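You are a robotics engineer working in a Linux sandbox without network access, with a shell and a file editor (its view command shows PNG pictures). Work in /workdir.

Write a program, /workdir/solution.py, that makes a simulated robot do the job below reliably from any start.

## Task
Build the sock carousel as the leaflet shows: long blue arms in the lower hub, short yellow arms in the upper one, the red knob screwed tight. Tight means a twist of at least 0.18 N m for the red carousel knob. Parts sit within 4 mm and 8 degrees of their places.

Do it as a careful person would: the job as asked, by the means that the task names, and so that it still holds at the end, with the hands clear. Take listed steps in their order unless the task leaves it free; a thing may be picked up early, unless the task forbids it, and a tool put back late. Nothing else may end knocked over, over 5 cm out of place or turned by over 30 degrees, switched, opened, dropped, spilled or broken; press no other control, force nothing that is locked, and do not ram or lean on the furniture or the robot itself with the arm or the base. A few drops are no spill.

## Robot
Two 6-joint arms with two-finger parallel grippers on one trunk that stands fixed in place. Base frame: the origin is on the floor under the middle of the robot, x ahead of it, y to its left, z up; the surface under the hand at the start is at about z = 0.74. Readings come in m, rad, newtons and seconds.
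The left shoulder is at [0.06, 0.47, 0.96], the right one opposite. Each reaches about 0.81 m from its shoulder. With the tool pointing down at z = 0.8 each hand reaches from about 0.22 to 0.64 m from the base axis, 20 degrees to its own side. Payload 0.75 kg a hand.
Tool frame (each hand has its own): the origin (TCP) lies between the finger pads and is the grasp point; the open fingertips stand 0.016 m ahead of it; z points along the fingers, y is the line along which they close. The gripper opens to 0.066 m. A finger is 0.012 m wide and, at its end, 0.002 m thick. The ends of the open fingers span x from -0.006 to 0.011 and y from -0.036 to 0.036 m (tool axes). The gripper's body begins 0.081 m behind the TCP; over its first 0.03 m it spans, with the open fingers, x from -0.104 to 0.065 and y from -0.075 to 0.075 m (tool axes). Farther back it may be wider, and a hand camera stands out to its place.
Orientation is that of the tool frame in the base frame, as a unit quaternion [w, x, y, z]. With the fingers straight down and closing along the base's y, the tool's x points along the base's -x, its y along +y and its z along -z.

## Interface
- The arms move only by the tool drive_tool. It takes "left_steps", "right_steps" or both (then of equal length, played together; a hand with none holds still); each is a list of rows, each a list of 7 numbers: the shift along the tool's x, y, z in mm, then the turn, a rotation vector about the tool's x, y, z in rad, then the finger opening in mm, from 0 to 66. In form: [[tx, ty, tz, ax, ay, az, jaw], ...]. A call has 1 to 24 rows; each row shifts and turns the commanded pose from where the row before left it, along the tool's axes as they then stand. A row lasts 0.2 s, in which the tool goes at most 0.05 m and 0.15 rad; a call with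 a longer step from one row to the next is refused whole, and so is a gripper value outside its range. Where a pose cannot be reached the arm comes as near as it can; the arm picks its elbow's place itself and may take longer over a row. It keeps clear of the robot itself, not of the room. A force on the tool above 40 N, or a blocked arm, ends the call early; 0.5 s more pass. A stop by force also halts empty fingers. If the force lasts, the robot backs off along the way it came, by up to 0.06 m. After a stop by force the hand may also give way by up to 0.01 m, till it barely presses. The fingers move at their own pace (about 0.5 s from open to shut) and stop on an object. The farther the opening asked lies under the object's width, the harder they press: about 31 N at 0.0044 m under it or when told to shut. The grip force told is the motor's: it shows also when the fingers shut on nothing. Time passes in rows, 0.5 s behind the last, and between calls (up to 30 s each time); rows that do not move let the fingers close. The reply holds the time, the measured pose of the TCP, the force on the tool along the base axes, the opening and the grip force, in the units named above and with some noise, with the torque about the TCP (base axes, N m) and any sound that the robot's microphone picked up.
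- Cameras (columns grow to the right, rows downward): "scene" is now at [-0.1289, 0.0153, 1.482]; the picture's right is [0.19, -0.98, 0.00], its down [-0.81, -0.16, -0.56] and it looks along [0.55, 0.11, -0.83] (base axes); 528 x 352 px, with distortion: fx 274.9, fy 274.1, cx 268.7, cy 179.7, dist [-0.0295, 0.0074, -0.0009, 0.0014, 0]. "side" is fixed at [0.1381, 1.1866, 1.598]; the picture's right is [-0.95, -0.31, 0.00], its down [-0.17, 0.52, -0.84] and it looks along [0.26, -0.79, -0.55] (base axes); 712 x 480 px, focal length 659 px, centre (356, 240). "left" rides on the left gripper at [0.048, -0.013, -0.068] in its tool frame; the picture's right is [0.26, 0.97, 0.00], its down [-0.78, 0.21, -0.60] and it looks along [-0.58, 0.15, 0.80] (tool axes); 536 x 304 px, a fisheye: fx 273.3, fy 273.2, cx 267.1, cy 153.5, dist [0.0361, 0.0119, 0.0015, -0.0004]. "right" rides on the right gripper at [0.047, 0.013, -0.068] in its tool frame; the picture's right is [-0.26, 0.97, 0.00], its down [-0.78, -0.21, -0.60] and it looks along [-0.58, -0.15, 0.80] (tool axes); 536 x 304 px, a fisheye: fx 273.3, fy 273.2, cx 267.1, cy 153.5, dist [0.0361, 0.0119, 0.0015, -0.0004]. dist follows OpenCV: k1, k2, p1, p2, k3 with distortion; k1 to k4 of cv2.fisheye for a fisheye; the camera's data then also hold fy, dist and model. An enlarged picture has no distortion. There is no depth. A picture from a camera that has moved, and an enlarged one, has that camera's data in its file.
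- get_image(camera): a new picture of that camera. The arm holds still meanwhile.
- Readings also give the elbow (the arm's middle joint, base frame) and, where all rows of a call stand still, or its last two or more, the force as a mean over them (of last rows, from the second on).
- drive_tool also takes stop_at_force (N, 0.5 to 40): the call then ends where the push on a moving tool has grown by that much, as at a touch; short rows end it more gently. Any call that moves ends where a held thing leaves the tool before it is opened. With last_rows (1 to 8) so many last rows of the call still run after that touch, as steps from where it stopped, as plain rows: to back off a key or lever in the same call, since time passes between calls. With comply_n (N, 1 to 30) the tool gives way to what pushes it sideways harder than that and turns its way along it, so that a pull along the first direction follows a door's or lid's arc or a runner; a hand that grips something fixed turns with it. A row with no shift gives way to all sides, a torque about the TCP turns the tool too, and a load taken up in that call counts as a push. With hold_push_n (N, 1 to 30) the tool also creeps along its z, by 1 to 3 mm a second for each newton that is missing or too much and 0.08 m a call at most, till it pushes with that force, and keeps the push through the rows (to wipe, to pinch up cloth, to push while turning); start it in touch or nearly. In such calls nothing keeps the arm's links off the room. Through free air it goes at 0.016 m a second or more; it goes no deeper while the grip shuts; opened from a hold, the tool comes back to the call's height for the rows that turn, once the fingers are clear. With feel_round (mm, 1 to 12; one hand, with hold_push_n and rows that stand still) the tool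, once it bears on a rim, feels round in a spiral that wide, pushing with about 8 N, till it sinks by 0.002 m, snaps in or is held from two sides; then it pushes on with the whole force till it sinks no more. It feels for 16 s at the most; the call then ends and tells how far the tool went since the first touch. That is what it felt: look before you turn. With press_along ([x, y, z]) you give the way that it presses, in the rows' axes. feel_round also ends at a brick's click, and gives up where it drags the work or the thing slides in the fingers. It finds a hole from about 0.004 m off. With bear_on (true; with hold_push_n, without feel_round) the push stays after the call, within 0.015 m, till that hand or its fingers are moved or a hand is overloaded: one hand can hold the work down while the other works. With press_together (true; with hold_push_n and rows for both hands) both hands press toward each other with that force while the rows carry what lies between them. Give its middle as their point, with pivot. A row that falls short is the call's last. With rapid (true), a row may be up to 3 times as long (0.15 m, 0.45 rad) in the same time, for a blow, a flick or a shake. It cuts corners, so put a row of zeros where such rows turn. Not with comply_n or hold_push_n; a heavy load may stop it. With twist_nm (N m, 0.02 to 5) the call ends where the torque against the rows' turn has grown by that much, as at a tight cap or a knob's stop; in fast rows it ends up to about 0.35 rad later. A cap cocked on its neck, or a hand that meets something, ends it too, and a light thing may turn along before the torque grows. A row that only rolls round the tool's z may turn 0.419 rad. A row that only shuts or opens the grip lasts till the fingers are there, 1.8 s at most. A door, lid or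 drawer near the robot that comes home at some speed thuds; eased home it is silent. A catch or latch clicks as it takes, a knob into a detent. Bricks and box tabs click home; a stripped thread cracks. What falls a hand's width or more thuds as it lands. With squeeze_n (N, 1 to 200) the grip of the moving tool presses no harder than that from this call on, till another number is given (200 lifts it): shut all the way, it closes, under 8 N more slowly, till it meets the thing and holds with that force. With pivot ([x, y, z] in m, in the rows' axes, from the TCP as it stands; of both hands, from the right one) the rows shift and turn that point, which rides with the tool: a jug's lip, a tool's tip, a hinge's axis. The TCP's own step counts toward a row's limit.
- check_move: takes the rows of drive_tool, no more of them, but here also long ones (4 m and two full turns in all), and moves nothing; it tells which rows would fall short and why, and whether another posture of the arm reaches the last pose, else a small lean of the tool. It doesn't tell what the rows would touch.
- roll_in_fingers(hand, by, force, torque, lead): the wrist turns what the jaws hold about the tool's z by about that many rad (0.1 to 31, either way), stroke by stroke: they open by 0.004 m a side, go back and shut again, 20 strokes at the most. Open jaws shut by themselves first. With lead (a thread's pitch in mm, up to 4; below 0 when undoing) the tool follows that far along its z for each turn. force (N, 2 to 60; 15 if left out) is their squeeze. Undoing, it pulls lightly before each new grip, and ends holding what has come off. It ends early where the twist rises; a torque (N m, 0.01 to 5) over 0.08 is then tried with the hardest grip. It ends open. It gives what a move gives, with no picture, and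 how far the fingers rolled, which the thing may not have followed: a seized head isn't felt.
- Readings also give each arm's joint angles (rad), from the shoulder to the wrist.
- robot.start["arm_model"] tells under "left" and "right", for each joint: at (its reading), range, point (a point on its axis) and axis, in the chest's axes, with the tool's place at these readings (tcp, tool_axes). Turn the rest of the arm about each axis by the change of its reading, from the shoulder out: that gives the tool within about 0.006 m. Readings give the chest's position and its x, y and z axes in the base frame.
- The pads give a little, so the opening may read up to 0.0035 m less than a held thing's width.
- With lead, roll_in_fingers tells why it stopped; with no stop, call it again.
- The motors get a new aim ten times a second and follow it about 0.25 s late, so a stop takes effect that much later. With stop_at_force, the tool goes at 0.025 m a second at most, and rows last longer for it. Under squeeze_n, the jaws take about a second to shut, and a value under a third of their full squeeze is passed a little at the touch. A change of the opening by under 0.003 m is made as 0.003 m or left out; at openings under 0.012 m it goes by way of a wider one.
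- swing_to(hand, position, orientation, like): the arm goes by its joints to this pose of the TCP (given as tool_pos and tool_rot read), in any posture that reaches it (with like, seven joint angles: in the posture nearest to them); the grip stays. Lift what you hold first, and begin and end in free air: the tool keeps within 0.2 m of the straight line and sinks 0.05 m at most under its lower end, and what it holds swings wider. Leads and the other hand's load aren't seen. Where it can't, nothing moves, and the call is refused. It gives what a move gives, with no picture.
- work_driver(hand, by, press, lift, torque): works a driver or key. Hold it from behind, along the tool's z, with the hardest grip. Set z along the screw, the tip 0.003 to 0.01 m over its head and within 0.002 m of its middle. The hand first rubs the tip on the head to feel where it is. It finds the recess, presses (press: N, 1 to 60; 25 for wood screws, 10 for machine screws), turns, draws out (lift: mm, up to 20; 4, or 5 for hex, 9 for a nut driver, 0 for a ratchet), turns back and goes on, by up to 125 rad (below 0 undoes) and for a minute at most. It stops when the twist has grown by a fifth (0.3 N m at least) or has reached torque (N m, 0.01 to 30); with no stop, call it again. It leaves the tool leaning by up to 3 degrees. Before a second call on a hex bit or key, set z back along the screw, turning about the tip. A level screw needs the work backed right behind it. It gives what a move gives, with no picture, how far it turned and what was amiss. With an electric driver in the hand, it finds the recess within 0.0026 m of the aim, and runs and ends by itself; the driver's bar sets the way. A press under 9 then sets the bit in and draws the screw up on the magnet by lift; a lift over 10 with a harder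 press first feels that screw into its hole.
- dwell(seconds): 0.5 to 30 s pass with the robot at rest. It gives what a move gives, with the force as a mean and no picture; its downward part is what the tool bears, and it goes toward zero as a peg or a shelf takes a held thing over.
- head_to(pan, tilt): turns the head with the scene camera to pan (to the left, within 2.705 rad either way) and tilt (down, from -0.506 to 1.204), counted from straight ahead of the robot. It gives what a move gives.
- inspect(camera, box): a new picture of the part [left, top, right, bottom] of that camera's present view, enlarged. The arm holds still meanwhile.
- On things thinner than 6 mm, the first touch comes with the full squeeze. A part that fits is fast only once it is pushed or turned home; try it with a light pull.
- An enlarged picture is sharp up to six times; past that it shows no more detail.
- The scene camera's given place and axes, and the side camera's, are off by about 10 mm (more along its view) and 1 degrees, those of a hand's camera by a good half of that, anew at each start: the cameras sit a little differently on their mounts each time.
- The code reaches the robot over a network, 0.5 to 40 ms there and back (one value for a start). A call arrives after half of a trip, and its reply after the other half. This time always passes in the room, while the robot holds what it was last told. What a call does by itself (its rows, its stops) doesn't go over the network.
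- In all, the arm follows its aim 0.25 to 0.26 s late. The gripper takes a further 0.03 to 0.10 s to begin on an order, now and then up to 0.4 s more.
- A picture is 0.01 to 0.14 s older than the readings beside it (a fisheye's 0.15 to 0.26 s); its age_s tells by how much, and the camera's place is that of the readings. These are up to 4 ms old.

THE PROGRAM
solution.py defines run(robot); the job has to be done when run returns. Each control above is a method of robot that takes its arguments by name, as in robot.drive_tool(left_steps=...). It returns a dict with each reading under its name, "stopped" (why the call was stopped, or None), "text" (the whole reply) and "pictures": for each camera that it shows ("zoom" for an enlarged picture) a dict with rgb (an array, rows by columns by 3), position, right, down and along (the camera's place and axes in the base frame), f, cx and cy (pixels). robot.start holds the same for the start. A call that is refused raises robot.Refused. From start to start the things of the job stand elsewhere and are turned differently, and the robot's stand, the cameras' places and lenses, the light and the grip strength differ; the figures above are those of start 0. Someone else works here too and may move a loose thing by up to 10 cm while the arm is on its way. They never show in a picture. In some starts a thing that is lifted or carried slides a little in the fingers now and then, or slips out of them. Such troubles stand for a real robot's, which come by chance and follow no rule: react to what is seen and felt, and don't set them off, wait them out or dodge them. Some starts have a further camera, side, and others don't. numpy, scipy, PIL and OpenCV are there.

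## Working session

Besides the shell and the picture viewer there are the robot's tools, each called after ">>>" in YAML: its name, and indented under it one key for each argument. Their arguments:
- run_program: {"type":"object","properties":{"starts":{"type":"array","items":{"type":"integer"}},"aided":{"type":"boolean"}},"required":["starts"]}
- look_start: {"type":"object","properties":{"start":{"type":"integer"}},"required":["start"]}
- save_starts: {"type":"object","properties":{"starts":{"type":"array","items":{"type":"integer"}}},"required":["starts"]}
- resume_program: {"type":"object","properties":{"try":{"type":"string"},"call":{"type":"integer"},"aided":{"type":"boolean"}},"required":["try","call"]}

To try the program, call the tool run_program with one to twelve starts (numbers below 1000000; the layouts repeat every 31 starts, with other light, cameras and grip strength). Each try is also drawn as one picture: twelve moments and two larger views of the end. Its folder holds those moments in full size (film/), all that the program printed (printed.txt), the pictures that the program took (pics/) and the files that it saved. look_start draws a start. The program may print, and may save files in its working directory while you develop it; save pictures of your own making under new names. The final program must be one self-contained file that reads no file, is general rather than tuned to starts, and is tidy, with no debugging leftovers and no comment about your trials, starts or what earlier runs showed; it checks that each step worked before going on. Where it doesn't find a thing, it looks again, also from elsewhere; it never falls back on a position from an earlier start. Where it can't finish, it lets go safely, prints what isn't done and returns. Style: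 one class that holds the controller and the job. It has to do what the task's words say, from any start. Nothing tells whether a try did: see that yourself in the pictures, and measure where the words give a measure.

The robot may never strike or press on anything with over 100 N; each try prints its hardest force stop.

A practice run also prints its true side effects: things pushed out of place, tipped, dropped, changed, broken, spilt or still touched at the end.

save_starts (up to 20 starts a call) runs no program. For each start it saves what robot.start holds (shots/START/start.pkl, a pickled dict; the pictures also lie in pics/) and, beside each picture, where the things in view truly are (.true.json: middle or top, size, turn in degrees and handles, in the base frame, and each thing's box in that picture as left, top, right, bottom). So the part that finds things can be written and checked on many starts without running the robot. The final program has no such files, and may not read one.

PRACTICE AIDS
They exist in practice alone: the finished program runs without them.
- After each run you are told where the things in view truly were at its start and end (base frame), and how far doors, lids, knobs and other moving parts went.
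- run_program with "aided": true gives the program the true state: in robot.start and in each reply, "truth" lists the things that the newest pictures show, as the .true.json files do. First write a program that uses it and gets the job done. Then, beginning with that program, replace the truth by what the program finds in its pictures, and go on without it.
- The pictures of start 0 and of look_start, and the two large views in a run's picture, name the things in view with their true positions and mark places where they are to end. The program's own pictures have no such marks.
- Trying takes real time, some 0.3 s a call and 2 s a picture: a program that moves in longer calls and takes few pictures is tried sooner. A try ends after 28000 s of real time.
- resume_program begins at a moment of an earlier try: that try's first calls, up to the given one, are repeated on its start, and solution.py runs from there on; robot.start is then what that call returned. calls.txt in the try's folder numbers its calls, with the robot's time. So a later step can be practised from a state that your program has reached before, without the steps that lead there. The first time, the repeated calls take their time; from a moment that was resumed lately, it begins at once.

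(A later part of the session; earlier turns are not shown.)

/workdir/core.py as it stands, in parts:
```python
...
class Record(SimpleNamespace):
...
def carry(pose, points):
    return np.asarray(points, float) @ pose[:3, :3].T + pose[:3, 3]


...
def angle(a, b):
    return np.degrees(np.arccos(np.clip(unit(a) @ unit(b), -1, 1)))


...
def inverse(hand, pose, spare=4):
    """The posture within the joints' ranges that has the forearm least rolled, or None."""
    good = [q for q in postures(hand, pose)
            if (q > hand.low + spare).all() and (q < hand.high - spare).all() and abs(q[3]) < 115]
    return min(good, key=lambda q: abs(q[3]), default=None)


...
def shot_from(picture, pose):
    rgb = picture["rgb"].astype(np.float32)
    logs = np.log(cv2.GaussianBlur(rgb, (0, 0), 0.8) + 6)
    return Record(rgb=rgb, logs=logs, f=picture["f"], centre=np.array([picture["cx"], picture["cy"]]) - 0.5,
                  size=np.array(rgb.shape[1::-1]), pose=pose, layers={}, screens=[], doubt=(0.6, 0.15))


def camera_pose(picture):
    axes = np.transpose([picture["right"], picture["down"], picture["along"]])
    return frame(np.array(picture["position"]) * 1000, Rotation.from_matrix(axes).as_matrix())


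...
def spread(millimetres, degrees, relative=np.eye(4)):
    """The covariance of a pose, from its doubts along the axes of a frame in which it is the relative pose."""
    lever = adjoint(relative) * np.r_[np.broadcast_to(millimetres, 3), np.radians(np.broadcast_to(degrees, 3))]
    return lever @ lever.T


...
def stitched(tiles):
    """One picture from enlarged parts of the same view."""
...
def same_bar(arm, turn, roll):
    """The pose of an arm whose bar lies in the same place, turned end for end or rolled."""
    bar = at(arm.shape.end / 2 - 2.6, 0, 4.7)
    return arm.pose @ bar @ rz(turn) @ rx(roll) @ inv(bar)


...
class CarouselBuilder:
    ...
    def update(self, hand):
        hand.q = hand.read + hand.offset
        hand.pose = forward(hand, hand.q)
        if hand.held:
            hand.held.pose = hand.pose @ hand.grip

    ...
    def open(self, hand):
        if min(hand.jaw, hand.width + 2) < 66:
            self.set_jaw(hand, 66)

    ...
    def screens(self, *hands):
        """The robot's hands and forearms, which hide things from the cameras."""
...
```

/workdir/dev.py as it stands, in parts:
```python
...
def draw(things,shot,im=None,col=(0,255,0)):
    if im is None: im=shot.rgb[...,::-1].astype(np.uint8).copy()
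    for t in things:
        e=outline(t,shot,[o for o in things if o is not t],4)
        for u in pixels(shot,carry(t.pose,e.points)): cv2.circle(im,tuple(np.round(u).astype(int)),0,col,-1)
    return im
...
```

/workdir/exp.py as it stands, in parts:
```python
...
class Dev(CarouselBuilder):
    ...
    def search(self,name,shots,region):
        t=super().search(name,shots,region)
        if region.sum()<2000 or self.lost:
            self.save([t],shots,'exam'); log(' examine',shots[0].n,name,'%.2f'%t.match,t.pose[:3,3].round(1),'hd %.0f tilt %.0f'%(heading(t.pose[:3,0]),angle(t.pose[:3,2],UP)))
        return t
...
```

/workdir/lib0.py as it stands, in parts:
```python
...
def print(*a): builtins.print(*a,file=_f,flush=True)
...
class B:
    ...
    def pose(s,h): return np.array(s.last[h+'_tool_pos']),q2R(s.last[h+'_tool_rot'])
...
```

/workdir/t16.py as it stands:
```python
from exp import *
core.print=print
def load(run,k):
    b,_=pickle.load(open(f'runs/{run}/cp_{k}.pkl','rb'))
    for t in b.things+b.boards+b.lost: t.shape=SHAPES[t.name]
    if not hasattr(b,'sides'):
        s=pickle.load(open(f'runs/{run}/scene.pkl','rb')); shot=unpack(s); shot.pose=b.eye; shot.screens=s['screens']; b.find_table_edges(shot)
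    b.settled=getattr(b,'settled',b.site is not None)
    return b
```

```bash
cd /workdir; cat src/35_search.py src/32_mosaic.py; ls runs/028_start70/pics | tail -12; cat runs/028_start70/pics/$(ls runs/028_start70/pics | grep json | tail -1); tail -22 runs/028_start70/calls.txt
```

```text
# ---------------------------------------------------------------------------- searching

PLAN = np.dstack([*np.mgrid[250:820:2.0, -620:700:2.0], np.zeros((285, 660))])


def silhouette(shot, screens):
    mask = np.zeros(shot.size[::-1], np.float32)
    for pose, piece, _ in screens:
        corners = carry(pose, piece.corners)
        if carry(inv(shot.pose), corners)[:, 2].min() > 10:
            hull = cv2.convexHull(np.clip(pixels(shot, corners) * 16, -1e5, 1e5).astype(np.int32))
            cv2.fillConvexPoly(mask, hull, 1, shift=4)
    return mask


def unexplained(shot, things):
    """1 where a picture shows neither the robot nor one of the things."""
    mask = (shot.rgb.max(2) > 0) * (1 - silhouette(shot, shot.screens + screens_of(things)))
    return cv2.erode(mask, np.ones((5, 5)), borderValue=0)


def merit(thing, doubt, shots, masks):
    """Fits a thing, and tells how much of the pictures it then explains."""
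    model, shots = thing.shape, [Record(**vars(shot)) for shot in shots]
    fit([thing], [doubt], shots, (10, 7, 5, 3, 2))
    if model.kind in ("board", "foot"):
        return thing.score
    area, tint = 1e-9, 0
    for shot, mask in zip(shots, masks):
        covers = (mask * silhouette(shot, screens_of([thing])[:model.shown])) > 0
        grain = (norm((thing.pose - shot.pose)[:3, 3]) / shot.f) ** 2
        area += covers.sum() * grain
        tint += np.minimum(layer(shot, model.colour or "tinted")[covers], 0.6).sum() * grain
    if model.colour:
        return (tint - 0.15 * area) * thing.match
    wrong = max(tint / area - 0.3, 0) * 3
    thing.match -= wrong
    return thing.score - 500 * wrong


def tenon_shown(arm, shots):
    """How much the pictures speak for (below 0: against) an arm's tenon being where its pose has it."""
    points, colour, total = carry(arm.pose, block((-2, 2), (0,), range(-5, -18, -3))), arm.shape.colour, 0
    for shot in shots:
        spots = pixels(shot, points)
        seen = inside(shot, spots) & (sample(shot.rgb, spots[None])[0].max(1) > 0)
        seen &= ~covered(shot.pose[:3, 3], points, shot.screens + screens_of([arm])[:1], colour)
        total += (np.minimum(sample(layer(shot, colour), spots[None])[0], 0.5) - 0.25)[seen].sum()
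    return total


def same_bar(arm, turn, roll):
    """The pose of an arm whose bar lies in the same place, turned end for end or rolled."""
    bar = at(arm.shape.end / 2 - 2.6, 0, 4.7)
    return arm.pose @ bar @ rz(turn) @ rx(roll) @ inv(bar)


def right_way_round(thing, shots):
    """Of all ways in which a thing can fill about the same room, the one that the pictures bear out best."""
    kind, middle = thing.shape.kind, at(*thing.shape.middle)
    if kind == "arm":
        poses = [same_bar(thing, turn, roll) for turn, roll in itertools.product((0, 180), (0, 90, 180, 270))]
    elif kind == "knob":
        poses = [thing.pose, thing.pose @ middle @ rx(180) @ inv(middle)]
    else:
        return thing
    trials = [Record(**{**vars(thing), "pose": pose}) for pose in poses]
    for trial in trials:
        views = [Record(**vars(shot)) for shot in shots]
        fit([trial], [spread(3, (8, 2, 2) if kind == "arm" else 4)], views, (10, 7, 5, 3, 2))
        trial.merit = tenon_shown(trial, views) + 8 * trial.match if kind == "arm" else trial.match
    return max(trials, key=lambda trial: trial.merit)


def plan_view(shots, masks, name, z, pale=False):
    """The mean of the pictures' layers as they would look from straight above if all lay at one height."""
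    total, count = 0, 0.5
    for shot, mask in zip(shots, masks):
        spots = pixels(shot, PLAN + z * UP)
        seen, view = sample(mask, spots), sample(layer(shot, name, 1), spots)
        seen *= 1 - sample(layer(shot, "tinted"), spots) * pale
        usual = 0 if name in COLOURS else np.median(view[seen > 0.5])
        total, count = total + seen * (view - usual), count + seen
    return np.float32(total / count)


def stencil(length, width, rounding, rim, turn):
    """A filter for a rounded rectangle against the rim round it."""
    steps = np.arange(-(np.hypot(length, width) // 4 + rim), np.hypot(length, width) // 4 + rim + 1) * 2
    local = np.abs(carry(rz(-turn), block(steps, steps, (0,)))[:, :2]) - (length / 2, width / 2) + rounding
    outside = norm(np.maximum(local, 0), axis=1) + np.minimum(local.max(1), 0) - rounding
    body, ring_round = np.clip(0.5 - outside / 2, 0, 1), np.clip(rim / 2 + 0.5 - np.abs(outside - 1 - rim / 2), 0, 1)
    return np.float32(body / body.sum() - ring_round / ring_round.sum()).reshape(len(steps), -1)


def blobs(shots, masks, sign, region, count):
    """The poses in a region at which the pictures show a sign most clearly."""
    best, poses = np.full(PLAN.shape[:2], -np.inf), np.zeros((*PLAN.shape[:2], 2))
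    filters = [sign.polarity * stencil(*sign.outline, turn) for turn in sign.turns]
    for z in sign.heights:
        view = plan_view(shots, masks, sign.layer, TABLE + z, sign.pale)
        for turn, kernel in zip(sign.turns, filters):
            response = cv2.filter2D(view, -1, kernel)
            poses[response > best] = TABLE + z, turn
            best = np.maximum(best, response)
    best[~region], found = -np.inf, []
    for _ in range(count):
        index = np.unravel_index(best.argmax(), best.shape)
        found.append(at(*PLAN[index][:2], poses[index][0]) @ rz(poses[index][1]))
        best[(np.abs(carry(inv(found[-1]), PLAN)[..., :2]) < np.array(sign.outline[:2]) / 2 + 10).all(-1)] = -np.inf
    return found


def signs(model):
    """What gives a thing away from above, with the poses that it may then have; the usual ones come first."""
    def sign(name, outline, heights, anchor, rests=(np.eye(4),), turns=(0,), polarity=1, count=2, trust=1.0):
        return Record(layer=name, outline=outline, heights=heights, turns=turns, polarity=polarity, count=count, trust=trust,
                      poses=[rest @ at(*-np.array(anchor)) for rest in rests], pale=name == "light" and polarity > 0)

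    if model.kind == "board":
        return [sign("wood", (260, 250, 0, 16), [8], 8 * UP, turns=range(-15, 16, 3), count=1)]
    if model.kind == "foot":
        return [sign("light", (150, 150, 75, 20), [10], 10 * UP, polarity=-1)]
    if model.kind == "arm":
        rests = [rz(turn) @ rx(roll) for turn in (0, 180) for roll in (0, 90, -90, 180)]
        return [sign(model.colour, (model.end + 5, 10, 0, 8), [8, 20, 32, 41], (model.end / 2 - 2.6, 0, 4.7), rests,
                     range(0, 180, 4), count=3)]
    fallen = [ry(180)] + [rz(turn) @ ry(SIDE_TILTS[model.kind]) for turn in range(0, 360, 30)]
    if model.colour:
        width = max(HOLDS[model.kind].values())
        rests = [rz(turn) for turn in (range(0, 72, 9) if model.kind == "hub" else (0,))]
        return [sign(model.colour, (width, width, width / 2, 10), [20], 16 * UP, rests),
                sign(model.colour, (width, width, width / 2, 10), [20], model.middle, fallen, count=1, trust=0.7)]
    found = [sign("white", (10, 10, 5, 5), model.height + np.array([0, 8]), model.height * UP, polarity=-1, count=3)]
    for name, polarity in ("light", 1), ("tinted", -1):
        if model.kind == "post":
            found.append(sign(name, (75, 22, 0, 10), [12, 20], model.middle, [ry(-90)], range(-90, 90, 10), polarity, 3))
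        else:
            found.append(sign(name, (46, 46, 23, 10), [24], model.middle, fallen, polarity=polarity))
    return found


def stitched(tiles):
    """One picture from enlarged parts of the same view."""
    f = np.mean([tile["f"] for tile in tiles])
    corners = np.array([(np.array([(0, 0), tile["rgb"].shape[1::-1]]) - (tile["cx"], tile["cy"])) * f / tile["f"]
                        for tile in tiles])
    centre = -corners[:, 0].min(0)
    size = tuple((corners[:, 1].max(0) + centre).astype(int).tolist())
    total = np.zeros((size[1], size[0], 4), np.float32)
    for tile in tiles:
        scale, (rows, columns, _) = f / tile["f"], tile["rgb"].shape
        shift = centre - 0.5 - scale * (np.array([tile["cx"], tile["cy"]]) - 0.5)
        weight = np.outer(np.bartlett(rows), np.bartlett(columns))[..., None]
        part = cv2.warpAffine(np.float32(np.dstack([tile["rgb"] * weight, weight])), np.c_[scale * np.eye(2), shift], size)
        both = (part[..., 3] > 0.005) & (total[..., 3] > 0.005)
        if both.sum() > 200:
            part[..., :3] *= (total[both, :3] / total[both, 3:]).mean(0) / (part[both, :3] / part[both, 3:]).mean(0)
        total += part
    return {**tiles[0], "rgb": total[..., :3] / (total[..., 3:] + 1e-9), "f": f, "cx": centre[0], "cy": centre[1]}
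971_zoom.json
971_zoom.png
974_zoom.json
974_zoom.png
975_zoom.json
975_zoom.png
978_zoom.json
978_zoom.png
981_zoom.json
981_zoom.png
986_zoom.json
986_zoom.png
{"position": [0.4624, -0.434, 0.8987], "right": [0.3272, -0.9337, -0.1455], "down": [-0.9438, -0.3153, -0.0986], "along": [0.0462, 0.1696, -0.9844], "f": 451.6, "cx": 228.6, "cy": 231.8, "age_s": 0.198}1234 1590.6 s inspect
1235 1594.0 s swing_to
1236 1595.0 s dwell
1237 1595.0 s inspect
1238 1595.0 s inspect
1239 1599.8 s swing_to
1240 1600.8 s dwell
1241 1600.8 s inspect
1242 1602.5 s swing_to
1243 1603.5 s dwell
1244 1603.5 s inspect
1245 1609.7 s drive_tool
1246 1611.0 s swing_to
1247 1612.0 s dwell
1248 1612.0 s inspect
1249 1613.2 s drive_tool
1250 1614.0 s drive_tool
1251 1615.1 s drive_tool
1252 1616.4 s drive_tool
1253 1617.5 s drive_tool
1254 1618.7 s drive_tool
1255 1620.2 s drive_tool
```

```bash
cd /workdir; ls runs/028_start70/pics | grep json | sort -n | tail -6 | tr '\n' ' '; cat > t26.py <<'E'
from t16 import *
import json
def shot_at(b,run,calls,hand):
    tiles=[]
    for c in calls:
        d=json.load(open(f'runs/{run}/pics/{c:03d}_zoom.json')); d['rgb']=cv2.imread(f'runs/{run}/pics/{c:03d}_zoom.png')[...,::-1]; tiles.append(d)
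    tool=camera_pose(tiles[0])@inv(hand.nominal); q=inverse(hand,tool,-5); hand.read=q; b.update(hand)
    s=shot_from(stitched(tiles),hand.pose@hand.mount); hand.width=66; s.screens=b.screens(hand); return s
if __name__=='__main__':
    run='028_start70'; b=load(run,13)
    calls=[int(a) for a in sys.argv[1:]]
    shots=[shot_at(b,run,[c],b.right) for c in calls]
    b.things=[t for t in b.things if t.fitted or t.name!='yellow arm']
    t=b.search('yellow arm',shots,norm(PLAN[...,:2]-(535,-360),axis=2)<30)
    def show(t): print('%.2f'%t.match,t.score,t.pose[:3,3].round(1),'pitch %.1f'%(90-angle(t.pose[:3,0],UP)),'tilt %.1f'%angle(t.pose[:3,2],UP),'tenon z',carry(t.pose,[(0,0,-11),(80,0,-11)])[:,2])
    show(t); ims=[draw([t],s) for s in shots]
    for roll in (-30,-20,-10,0,10,20,30):
        u=Record(**vars(t)); u.pose=same_bar(t,0,roll); v=[Record(**vars(s)) for s in shots]
        fit([u],[spread(3,(8,2,2))],v,(10,7,5,3,2)); print(roll,end=' '); show(u)
        if u.score>t.score: t=u
    ims+=[draw([t],s) for s in shots]
    cv2.imwrite('v/a.png',np.vstack([np.hstack([cv2.resize(i,(650,650)) for i in ims[k:k+2]]) for k in (0,2)]))
E
python3 t26.py 1241 1244
```

```text
1315_zoom.json 1318_zoom.json 1319_zoom.json 1322_zoom.json 1325_zoom.json 1329_zoom.json Traceback (most recent call last):
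  File "/workdir/t26.py", line 12, in <module>
    shots=[shot_at(b,run,[c],b.right) for c in calls]
           ~~~~~~~^^^^^^^^^^^^^^^^^^^
  File "/workdir/t26.py", line 6, in shot_at
    d=json.load(open(f'runs/{run}/pics/{c:03d}_zoom.json')); d['rgb']=cv2.imread(f'runs/{run}/pics/{c:03d}_zoom.png')[...,::-1]; tiles.append(d)
                ~~~~^^^^^^^^^^^^^^^^^^^^^^^^^^^^^^^^^^^^^^
FileNotFoundError: [Errno 2] No such file or directory: 'runs/028_start70/pics/1241_zoom.json'
```

```bash
cd /workdir; ls runs/028_start70/pics | grep json | sort -n | tail -14 | tr '\n' ' '; python3 t26.py 1322 1325
```

```text
1283_zoom.json 1286_zoom.json 1290_zoom.json 1293_zoom.json 1297_zoom.json 1310_zoom.json 1311_zoom.json 1314_zoom.json 1315_zoom.json 1318_zoom.json 1319_zoom.json 1322_zoom.json 1325_zoom.json 1329_zoom.json Traceback (most recent call last):
  File "/workdir/t26.py", line 14, in <module>
    t=b.search('yellow arm',shots,norm(PLAN[...,:2]-(535,-360),axis=2)<30)
  File "/workdir/exp.py", line 76, in search
    self.save([t],shots,'exam'); log(' examine',shots[0].n,name,'%.2f'%t.match,t.pose[:3,3].round(1),'hd %.0f tilt %.0f'%(heading(t.pose[:3,0]),angle(t.pose[:3,2],UP)))
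    ~~~~~~~~~^^^^^^^^^^^^^^^^^^
  File "/workdir/exp.py", line 16, in save
    for s in shots: cv2.imwrite(f'{s.n:03d}_{tag}.jpg'.replace(' ',''),draw(things,s))
                                   ^^^
AttributeError: 'Record' object has no attribute 'n'
```

View /workdir/v/a.png

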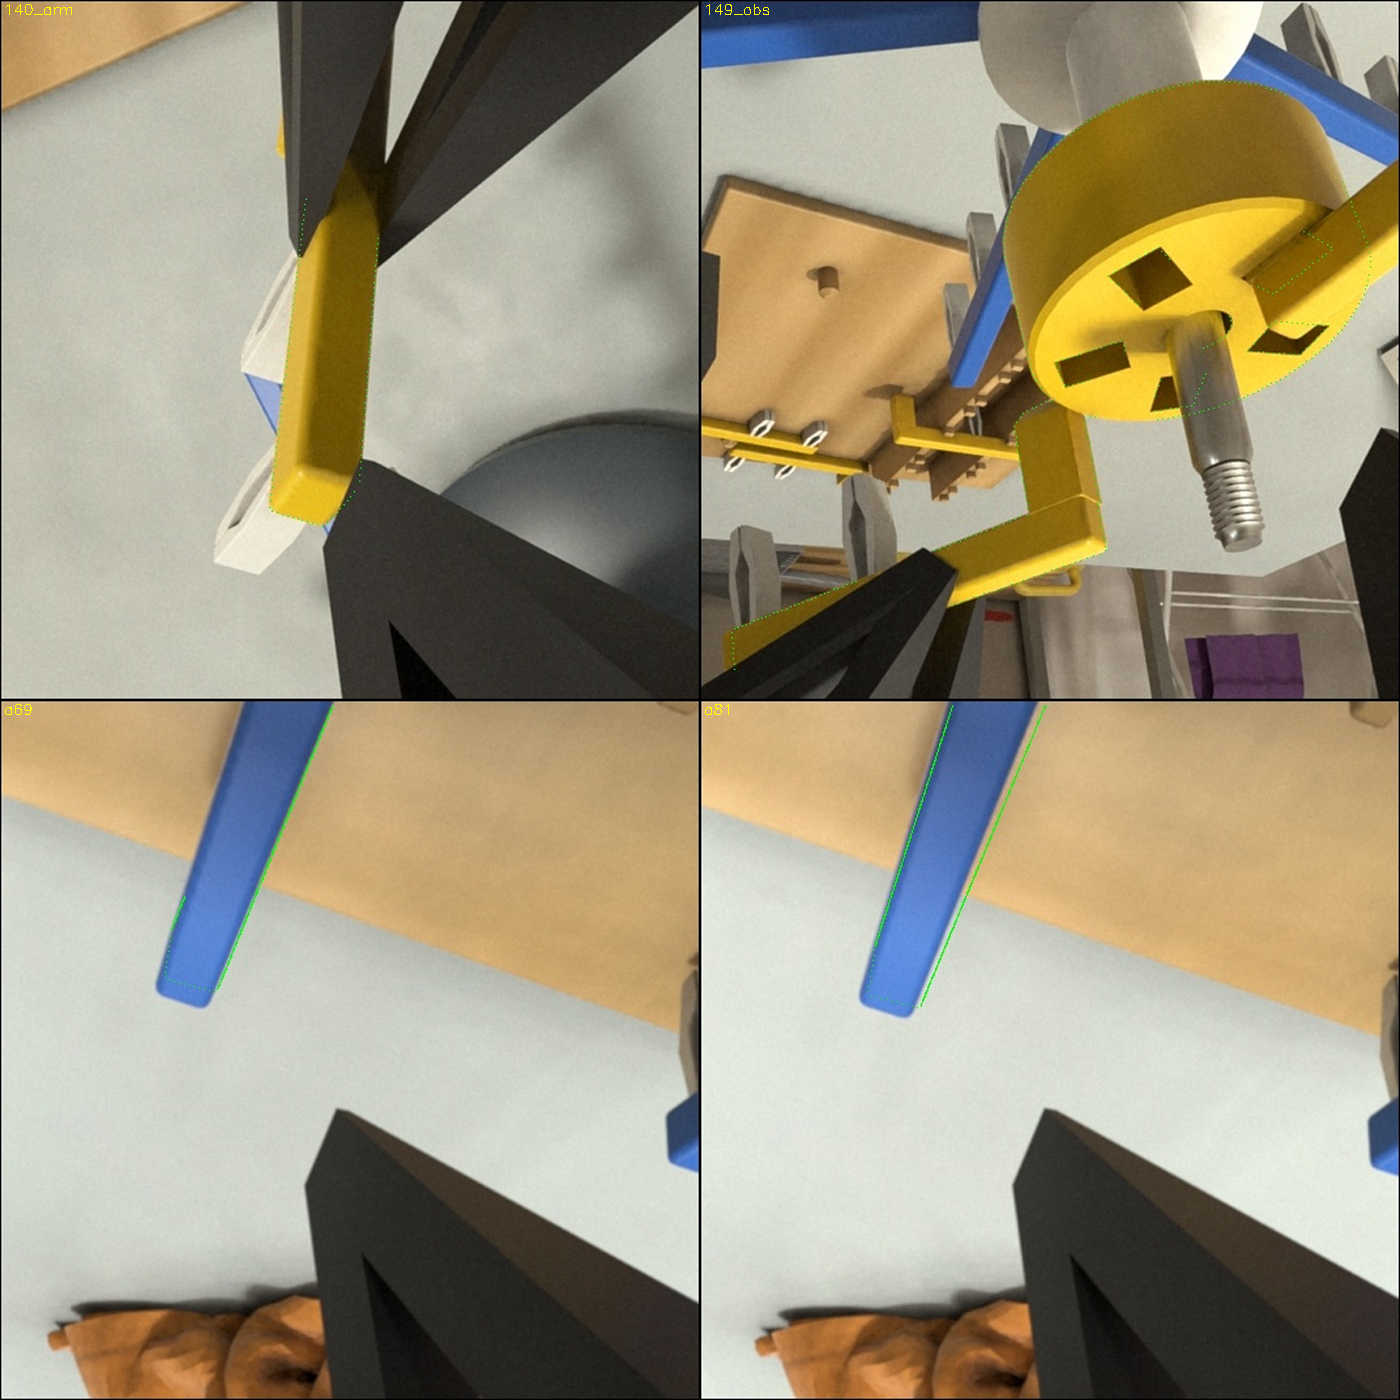

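```bash
cd /workdir && wc -l src/*.py && cat src/70_handling.py
```

```text
   190 src/10_geometry.py
    63 src/20_shapes.py
   166 src/25_models.py
   258 src/30_vision.py
    20 src/32_mosaic.py
   142 src/35_search.py
   301 src/40_motion.py
    81 src/50_looking.py
    66 src/55_calibrating.py
   194 src/60_finding.py
   310 src/70_handling.py
   411 src/75_placing.py
   205 src/80_arms.py
    94 src/90_job.py
  2501 total

    # ------------------------------------------------------------------------ taking and leaving

    def fine(self, hand, pose):
        """The posture for a tool pose if the arm can be guided finely in it; an empty hand plans with a reserve."""
        reserve = 0 if hand.held else 3
        q = inverse(hand, pose, 4 + reserve)
        return q if q is not None and abs(q[4]) > 12 + reserve and q[2] > 21 + 2 * reserve else None

    def sweep(self, hand, q, goal, cloud, jaw):
        """The least room along a straight move, and the posture at its end."""
        path = self.line(hand, q, goal, 10)
        if path is None:
            return -np.inf, q
        return min(self.clearance(hand, step, cloud, jaw, None, 8) for step in path), path[-1]

    def reach_for(self, hand, thing, grasp, cloud):
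        """How to get to a grasp and lift the thing: the room there is, the opening and the posture before it."""
        tool = thing.pose @ grasp.tool
        q, least = inverse(hand, tool, 6), max(0.3 - self.daring / 7, -2)
        if q is None or abs(q[4]) < 8 or self.clearance(hand, q, cloud, grasp.width + 5, None, 8) < least:
            return None
        own = carry(thing.pose, thing.shape.points)
        both = np.vstack([cloud, own])
        for jaw in sorted({min(66, grasp.width + spare) for spare in (20, 13, 9)}, reverse=True):
            room = min(self.clearance(hand, q, cloud, gape, None, 8) for gape in (jaw, grasp.width + 5, grasp.width))
            if room < least or self.clearance(hand, q, own, jaw, None, 8) < 0.5:
                continue
            if not self.other(hand).held and self.sweep(hand, q, at(z=45) @ tool, cloud, grasp.width)[0] < least:
                return None
            for back in at(z=42) @ tool, tool @ at(z=-50), at(z=35) @ tool @ at(z=-30), tool @ at(z=-75):
                way, above = self.sweep(hand, q, back, both, jaw)
                if way > least and above[4] * np.sign(q[4]) > 8 and self.clearance(hand, above, both, jaw, None, 8) > 6:
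                    cost = 60 / (max(room, 0) + 1) - 60 / 9 - 20 * min(room, 0) + 25 * (jaw < min(66, grasp.width + 13))
                    return Record(hand=hand, grasp=grasp, room=room, jaw=jaw, above=above, q=q, cost=cost)
        return None

    def choose_grasp(self, hand, thing, later):
        """The best way to take a thing, given what each grasp will cost later; None if there is none."""
        other, choice = self.other(hand), grasps(thing.name)
        cloud = self.obstacles(hand, [thing], other.q if other.held else self.park_posture(other))
        tools = thing.pose @ np.array([grasp.tool for grasp in choice])
        ends = (tools @ np.c_[LOW_CORNERS, np.ones(len(LOW_CORNERS))].T).transpose(0, 2, 1)[..., :3].reshape(-1, 3)
        clear = (ends[:, 2] > self.floor(ends)).reshape(len(choice), -1).all(1)
        options = []
        for k in np.flatnonzero(clear & (norm(tools[:, :3, 3] - hand.shoulder, axis=1) < 800)):
            q = inverse(hand, tools[k], 6)
            if q is not None:
                cost = choice[k].cost + later(hand, choice[k]) + strain(q) / 2 + max(48 - q[2], 0)
                options.append((cost + self.daring * self.random.random(), choice[k]))
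        best, least = None, np.inf
        for cost, grasp in sorted(options, key=lambda option: option[0]):
            if cost >= least:
                break
            plan = self.reach_for(hand, thing, grasp, cloud)
            if plan and cost + plan.cost < least:
                plan.cost += cost
                best, least = plan, plan.cost
        return best

    def approach(self, hand, tool, via):
        """Brings the empty hand from a place before a pose to it; gives how far it stays off."""
        tip, back = np.array([0.0, 0, 10]), unit(via - tool[:3, 3])
        self.glide(hand, at(*back * 22) @ tool)

        def error(rest):
            return worth_mending(hand, carry(tool, tip) + back * rest - carry(hand.pose, tip))

        for rest in 17, 8, 0:
            for again in range(2 if rest else 4):
                if not again or norm(error(rest)) > 1.5:
                    self.creep(hand, tip, carry(hand.pose, tip) + error(rest - bool(again)))
            if norm(error(rest)) > 6:
                break
        return norm(error(0))

    def glance(self, hand, thing):
        """Looks whether a thing is still where the hand is about to take it, and refines its pose."""
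        shot = self.snap(hand, carry(thing.pose, thing.shape.key), 18)
        shot.screens += screens_of([other for other in self.things + self.boards if other is not thing])
        shot.doubt, seen = (0.2, 0.05), Record(shape=thing.shape, pose=thing.pose)
        if self.locate(seen, shot, 13, doubt=((2, 2, 0.03), (0.03, 0.03, 1))) > 0.5:
            self.set_pose(thing, seen.pose)
        elif seen.score < -8 and self.daring < 10 and not thing.fitted:
            raise RuntimeError("the %s is no longer in its place" % thing.name)

    def set_pose(self, thing, pose):
        thing.pose = pose
        for hand in self.hands:
            if hand.held is thing:
                hand.grip = inv(hand.pose) @ pose

    def take(self, thing, plan, squeeze=200):
        """Closes a hand on a thing."""
        hand = plan.hand
        self.set_jaw(hand, max(plan.jaw, 40))
        self.travel(hand, plan.above)
        self.glance(hand, thing)
        hand.jaw = plan.jaw
        tool = thing.pose @ plan.grasp.tool
        if self.approach(hand, tool, tool[:3, 3] + (forward(hand, plan.above) - forward(hand, plan.q))[:3, 3]) < 4:
            self.set_jaw(hand, 0, squeeze)
            if abs(hand.width - plan.grasp.width + 1.2) < 3:
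                hand.held, hand.grip = thing, gripped(inv(hand.pose) @ thing.pose, plan.grasp)
                hand.span, hand.grasp = hand.width, plan.grasp
                return
            self.set_jaw(hand, plan.jaw)
        self.glide(hand, forward(hand, plan.above))
        raise RuntimeError("the %s was missed" % thing.name)

    def pivots(self, hand):
        """The poses that a held thing takes if it turns between the pads, and the doubt that the pads leave."""
        grip = gripped(hand.grip, hand.grasp)
        pads = at(2, 0, 8)
        poses = [hand.pose @ pads @ ry(turn) @ inv(pads) @ grip for turn in (0, -3, 3, -6, 6, -10, 10, -15, 15, -21, 21)]
        return poses, spread((2, 0.03, 2), (0.1, 3, 0.1), inv(pads) @ grip)

    def refit(self, hand, thing, tilt):
        """Measures a round part that is between the fingers, with the doubt about its tilt in degrees."""
        shot = self.snap(hand, carry(thing.pose, thing.shape.key))
        shot.doubt, seen = (0.05, 0.02), Record(shape=thing.shape, pose=thing.pose)
        seen.pose = best_move(seen, [shot], across(shot, seen, 10))
        fit([seen], [spread(2, tilt)], [shot], (24, 18, 12, 8, 5, 3, 2))
        if seen.match > 0.5:
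            self.set_pose(thing, seen.pose)

    def measure_grip(self, hand):
        """Looks how a round part lies in the fingers; an arm shows too little of itself for that."""
        if hand.held.shape.kind != "arm":
            self.refit(hand, hand.held, 2)

    def relax(self, hand):
        """Takes the strain out of an arm whose hand is held by something."""
        self.shift(hand, forward(hand, self.lead(hand, hand.q, 0))[:3, 3] - forward(hand, hand.aim)[:3, 3])

    def let_go(self, hand, spare=11):
        """Opens the hand and takes it away."""
        hand.held = None
        self.set_jaw(hand, min(66, hand.width + spare))
        self.withdraw(hand)

    def withdraw(self, hand):
        """Takes the open hand away from a thing by the way that has most room."""
        cloud, tool = self.obstacles(hand), hand.pose
        level = unit(tool[:3, 2] * (1, 1, 0))
        goals = [tool @ at(z=-50), at(z=45) @ tool, at(z=25) @ tool @ at(z=-35), at(*(15 * UP - 50 * level)) @ tool,
                 tool @ at(z=-25), at(z=25) @ tool]
        ways = [self.sweep(hand, hand.q, goal, cloud, hand.jaw) for goal in goals]
        rooms = [min(room, 5) + self.clearance(hand, end, cloud, 0, None, 15) / 5 - 0.1 * k for k, (room, end) in enumerate(ways)]
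        self.glide(hand, goals[int(np.argmax(rooms))])

    def free_spots(self, hand, thing):
        """Poses in which a thing would rest freely on the table or a board, the best first."""
        spots = block(self.front[0] + np.arange(50, 330, 20), np.arange(-540, 541, 20), (0,))
        reach = norm((spots - hand.shoulder)[:, :2], axis=1)
        merits = np.minimum(self.off_way(spots), 280) + np.minimum(spots[:, 0] - self.front[0], 110) / 2 - np.abs(reach - 400) / 4
        spots, merits = spots[reach < 600], merits[reach < 600]
        taken = self.obstacles(hand, other=self.park_posture(self.other(hand)))
        tree, found = cKDTree(taken[(taken[:, 2] > TABLE + BOARD_TOP + 7) & (taken[:, 2] < TABLE + 250), :2]), []
        for roll, bearing in itertools.product((0, 90, -90, 180), range(0, 360, 30)):
            rest = rz(bearing) @ rx(roll) @ at(*-thing.shape.middle)
            if (rest @ inv(hand.grip))[2, 2] < 0.05:
                points = (spots[:, None] + carry(rest, thing.shape.key[::3]) * (1.1, 1.1, 1)).reshape(-1, 3)
                room = tree.query(points[:, :2], distance_upper_bound=45)[0].reshape(len(spots), -1).min(1)
                levels = (self.floor(points) + 100 * ~self.on_table(points, 30)).reshape(len(spots), -1)
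                rest = at(z=-carry(rest, thing.shape.corners)[:, 2].min()) @ rest
                found += [(merits[k] + min(room[k], 45) - 200 * (roll != 0), at(*spots[k, :2], levels[k, 0]) @ rest)
                          for k in np.flatnonzero((room > 10) & (np.ptp(levels, axis=1) == 0) & (levels[:, 0] < STAND_TOP))]
        return [pose for _, pose in sorted(found, key=lambda option: -option[0])]

    def put_down(self, hand):
        """Sets what a hand holds on a free spot."""
        thing, cloud = hand.held, self.obstacles(hand, other=self.park_posture(self.other(hand)))
        for pose in self.free_spots(hand, thing)[::1 + self.daring // 5]:
            q = self.fine(hand, at(z=4) @ pose @ inv(hand.grip))
            if q is not None and strain(q) < 20 + self.daring and self.clearance(hand, q, cloud, hand.width, None, 8) > 0.5:
                room, above = self.sweep(hand, q, at(z=46) @ forward(hand, q), cloud, min(66, hand.width + 11))
                if room > 2:
                    self.travel(hand, above)
                    self.glide(hand, at(z=8) @ forward(hand, q))
                    if self.sink(hand, thing.shape.middle, [5, 4, 3, 3, 3, 3, 4], False):
                        break
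                    self.relax(hand)
                    return self.let_go(hand)
        raise RuntimeError("no place to put the %s down" % thing.name)

    # ------------------------------------------------------------------------ fetching

    def takeovers(self, grip, width, wanted):
        """Those of the wanted grasps, with their costs, that leave room for a hand which holds the thing."""
        points = carry(inv(grip), hand_points(min(66, width + 11)))
        return ((cost, grasp) for cost, grasp in wanted
                if room_round(hand_bodies(min(66, grasp.width + 20)), carry(grasp.grip, points), 12) > 10)

    def wanted(self, hand, thing, later):
        """The plain grasps that suit what a hand is to do later, the best first."""
        costs = [(later(hand, grasp), grasp) for grasp in grasps(thing.name) if not grasp.cost]
        return sorted((option for option in costs if option[0] < np.inf), key=lambda option: option[0])

    def nearest_first(self, thing):
        return sorted(self.hands, key=lambda hand: norm(hand.shoulder - carry(thing.pose, thing.shape.middle)))

    def plan_take(self, thing, later=lambda hand, grasp: 0):
        """How the nearer hand, or else the other one, takes a thing; None if neither can."""
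        points = carry(thing.pose, thing.shape.points)
        self.sag = np.clip(self.sag + (points[:, 2] - self.floor(points)).min(), -5, 0)
        return next(filter(None, (self.choose_grasp(hand, thing, later) for hand in self.nearest_first(thing))), None)

    def plan_fetch(self, thing, later):
        """Which hand takes a thing and how, and which one has it in the end and how; None if there is no way."""
        plan = self.plan_take(thing, later)
        if plan:
            return Record(**vars(plan), last=plan.hand, final=plan.grasp)
        wanted = functools.cache(lambda hand: self.wanted(self.other(hand), thing, later))
        found = {}

        def takeover(hand, grasp):
            if (hand, grasp.style) not in found:
                found[hand, grasp.style] = next(self.takeovers(grasp.grip, grasp.width, wanted(hand)[:150]), (np.inf, None))
            return found[hand, grasp.style]

        plan = self.plan_take(thing, lambda hand, grasp: takeover(hand, grasp)[0])
        return plan and Record(**vars(plan), last=self.other(plan.hand), final=takeover(plan.hand, plan.grasp)[1])

    def pick_up(self, thing, plan):
        if plan is None:
            raise RuntimeError("the %s cannot be taken" % thing.name)
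        self.take(thing, plan)
        self.glide(plan.hand, at(z=45) @ plan.hand.pose, free=False)
        self.sag = 0
        self.measure_grip(plan.hand)
        return plan.hand

    def fetch(self, thing, later, first=lambda plan: None):
        """Picks a loose part up, after what its plan needs first; gives the hand that then holds it as later suits."""
        for _ in range(2):
            self.examine_or_miss(thing)
            plan = self.plan_fetch(thing, later)
            if plan:
                first(plan)
                self.pick_up(thing, plan)
                if plan.last is not plan.hand:
                    self.hand_over(plan.hand, plan.last, later)
                return plan.last
            self.move_aside(thing)
        raise RuntimeError("the %s cannot be taken the right way" % thing.name)

    def move_aside(self, thing):
        """Takes a part in any way and sets it on a free spot; if it lies under the arms, it turns these away first."""
        plan, middle = self.plan_take(thing), carry(thing.pose, thing.shape.middle)
        for hub in self.stack():
            if plan is None and hub.arms and norm((middle - hub.pose[:3, 3])[:2]) < 250:
                self.find_turn(self.left, hub)
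                turn = wrap(heading(middle - hub.pose[:3, 3]) + 36 - heading(hub.pose[:3, 0]), 72)
                if abs(turn) > 6:
                    self.turn_hub(hub, turn)
                plan = self.plan_take(thing)
        self.put_down(self.pick_up(thing, plan))

    def examine_or_miss(self, thing):
        if not self.examine(thing):
            self.miss(thing, "is not where it was")

    def meeting(self, giver, taker, later):
        """The posture in which a hand best offers its part to the other one."""
        thing, options = giver.held, []
        wanted = list(itertools.islice(self.takeovers(giver.grip, giver.width, self.wanted(taker, thing, later)), 10))
        places = block(self.front[0] + np.array([70, 140]), (-150, -60, 60, 170), (930, 1040))
        for place, bearing, lean, roll in itertools.product(places, (-15, 20, 55, 90), (35, 65, 95), range(0, 360, 30)):
            tool = at(*place) @ rz(-bearing * giver.side) @ ry(180 - lean) @ rz(roll)
            q = inverse(giver, tool, 10)
            for cost, grasp in wanted if q is not None else ():
                other = self.fine(taker, tool @ giver.grip @ grasp.tool)
                if other is not None:
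                    cost += strain(other) + strain(q) / 2 + place[2] / 20 + self.daring * self.random.random()
                    options.append((cost, q, grasp))
        own, best = self.obstacles(giver, other=self.park_posture(taker)), (0, None)
        free = (option[1:] for option in sorted(options, key=lambda option: option[0]) if self.room(giver, option[1], own) > 30)
        for q, grasp in itertools.islice(free, 120):
            offered = Record(shape=thing.shape, pose=forward(giver, q) @ giver.grip)
            plan = self.reach_for(taker, offered, grasp, self.obstacles(taker, [thing], q))
            if plan and plan.room > best[0] + 0.5:
                best = plan.room, q
            if best[0] > 7:
                break
        if best[1] is None:
            raise RuntimeError("the %s cannot be handed over" % thing.name)
        return best[1]

    def hand_over(self, giver, taker, later):
        thing = giver.held
        self.travel(giver, self.meeting(giver, taker, later))
        self.measure_grip(giver)
        shot = self.look(taker, carry(thing.pose, thing.shape.key), 190, heading(taker.shoulder - thing.pose[:3, 3]), 25, 20,
                         screens=self.screens(giver))
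        seen = Record(shape=thing.shape, pose=thing.pose)
        if shot:
            poses, doubt = self.pivots(giver)
            believed, shot.doubt = shot.pose, (2, 0.1)
            register([seen], [[pose] for pose in poses], [shot])
            fit([seen], [doubt], [shot], (10, 7, 5, 3, 2))
            if seen.match > 0.5:
                self.set_pose(thing, believed @ inv(shot.pose) @ seen.pose)
        plan = self.choose_grasp(taker, thing, lambda hand, grasp: later(hand, grasp) + 10 * grasp.cost)
        if plan is None:
            raise RuntimeError("the %s cannot be taken over" % thing.name)
        self.take(thing, plan)
        self.let_go(giver, 16)
        self.measure_grip(taker)
        self.park(giver)
```

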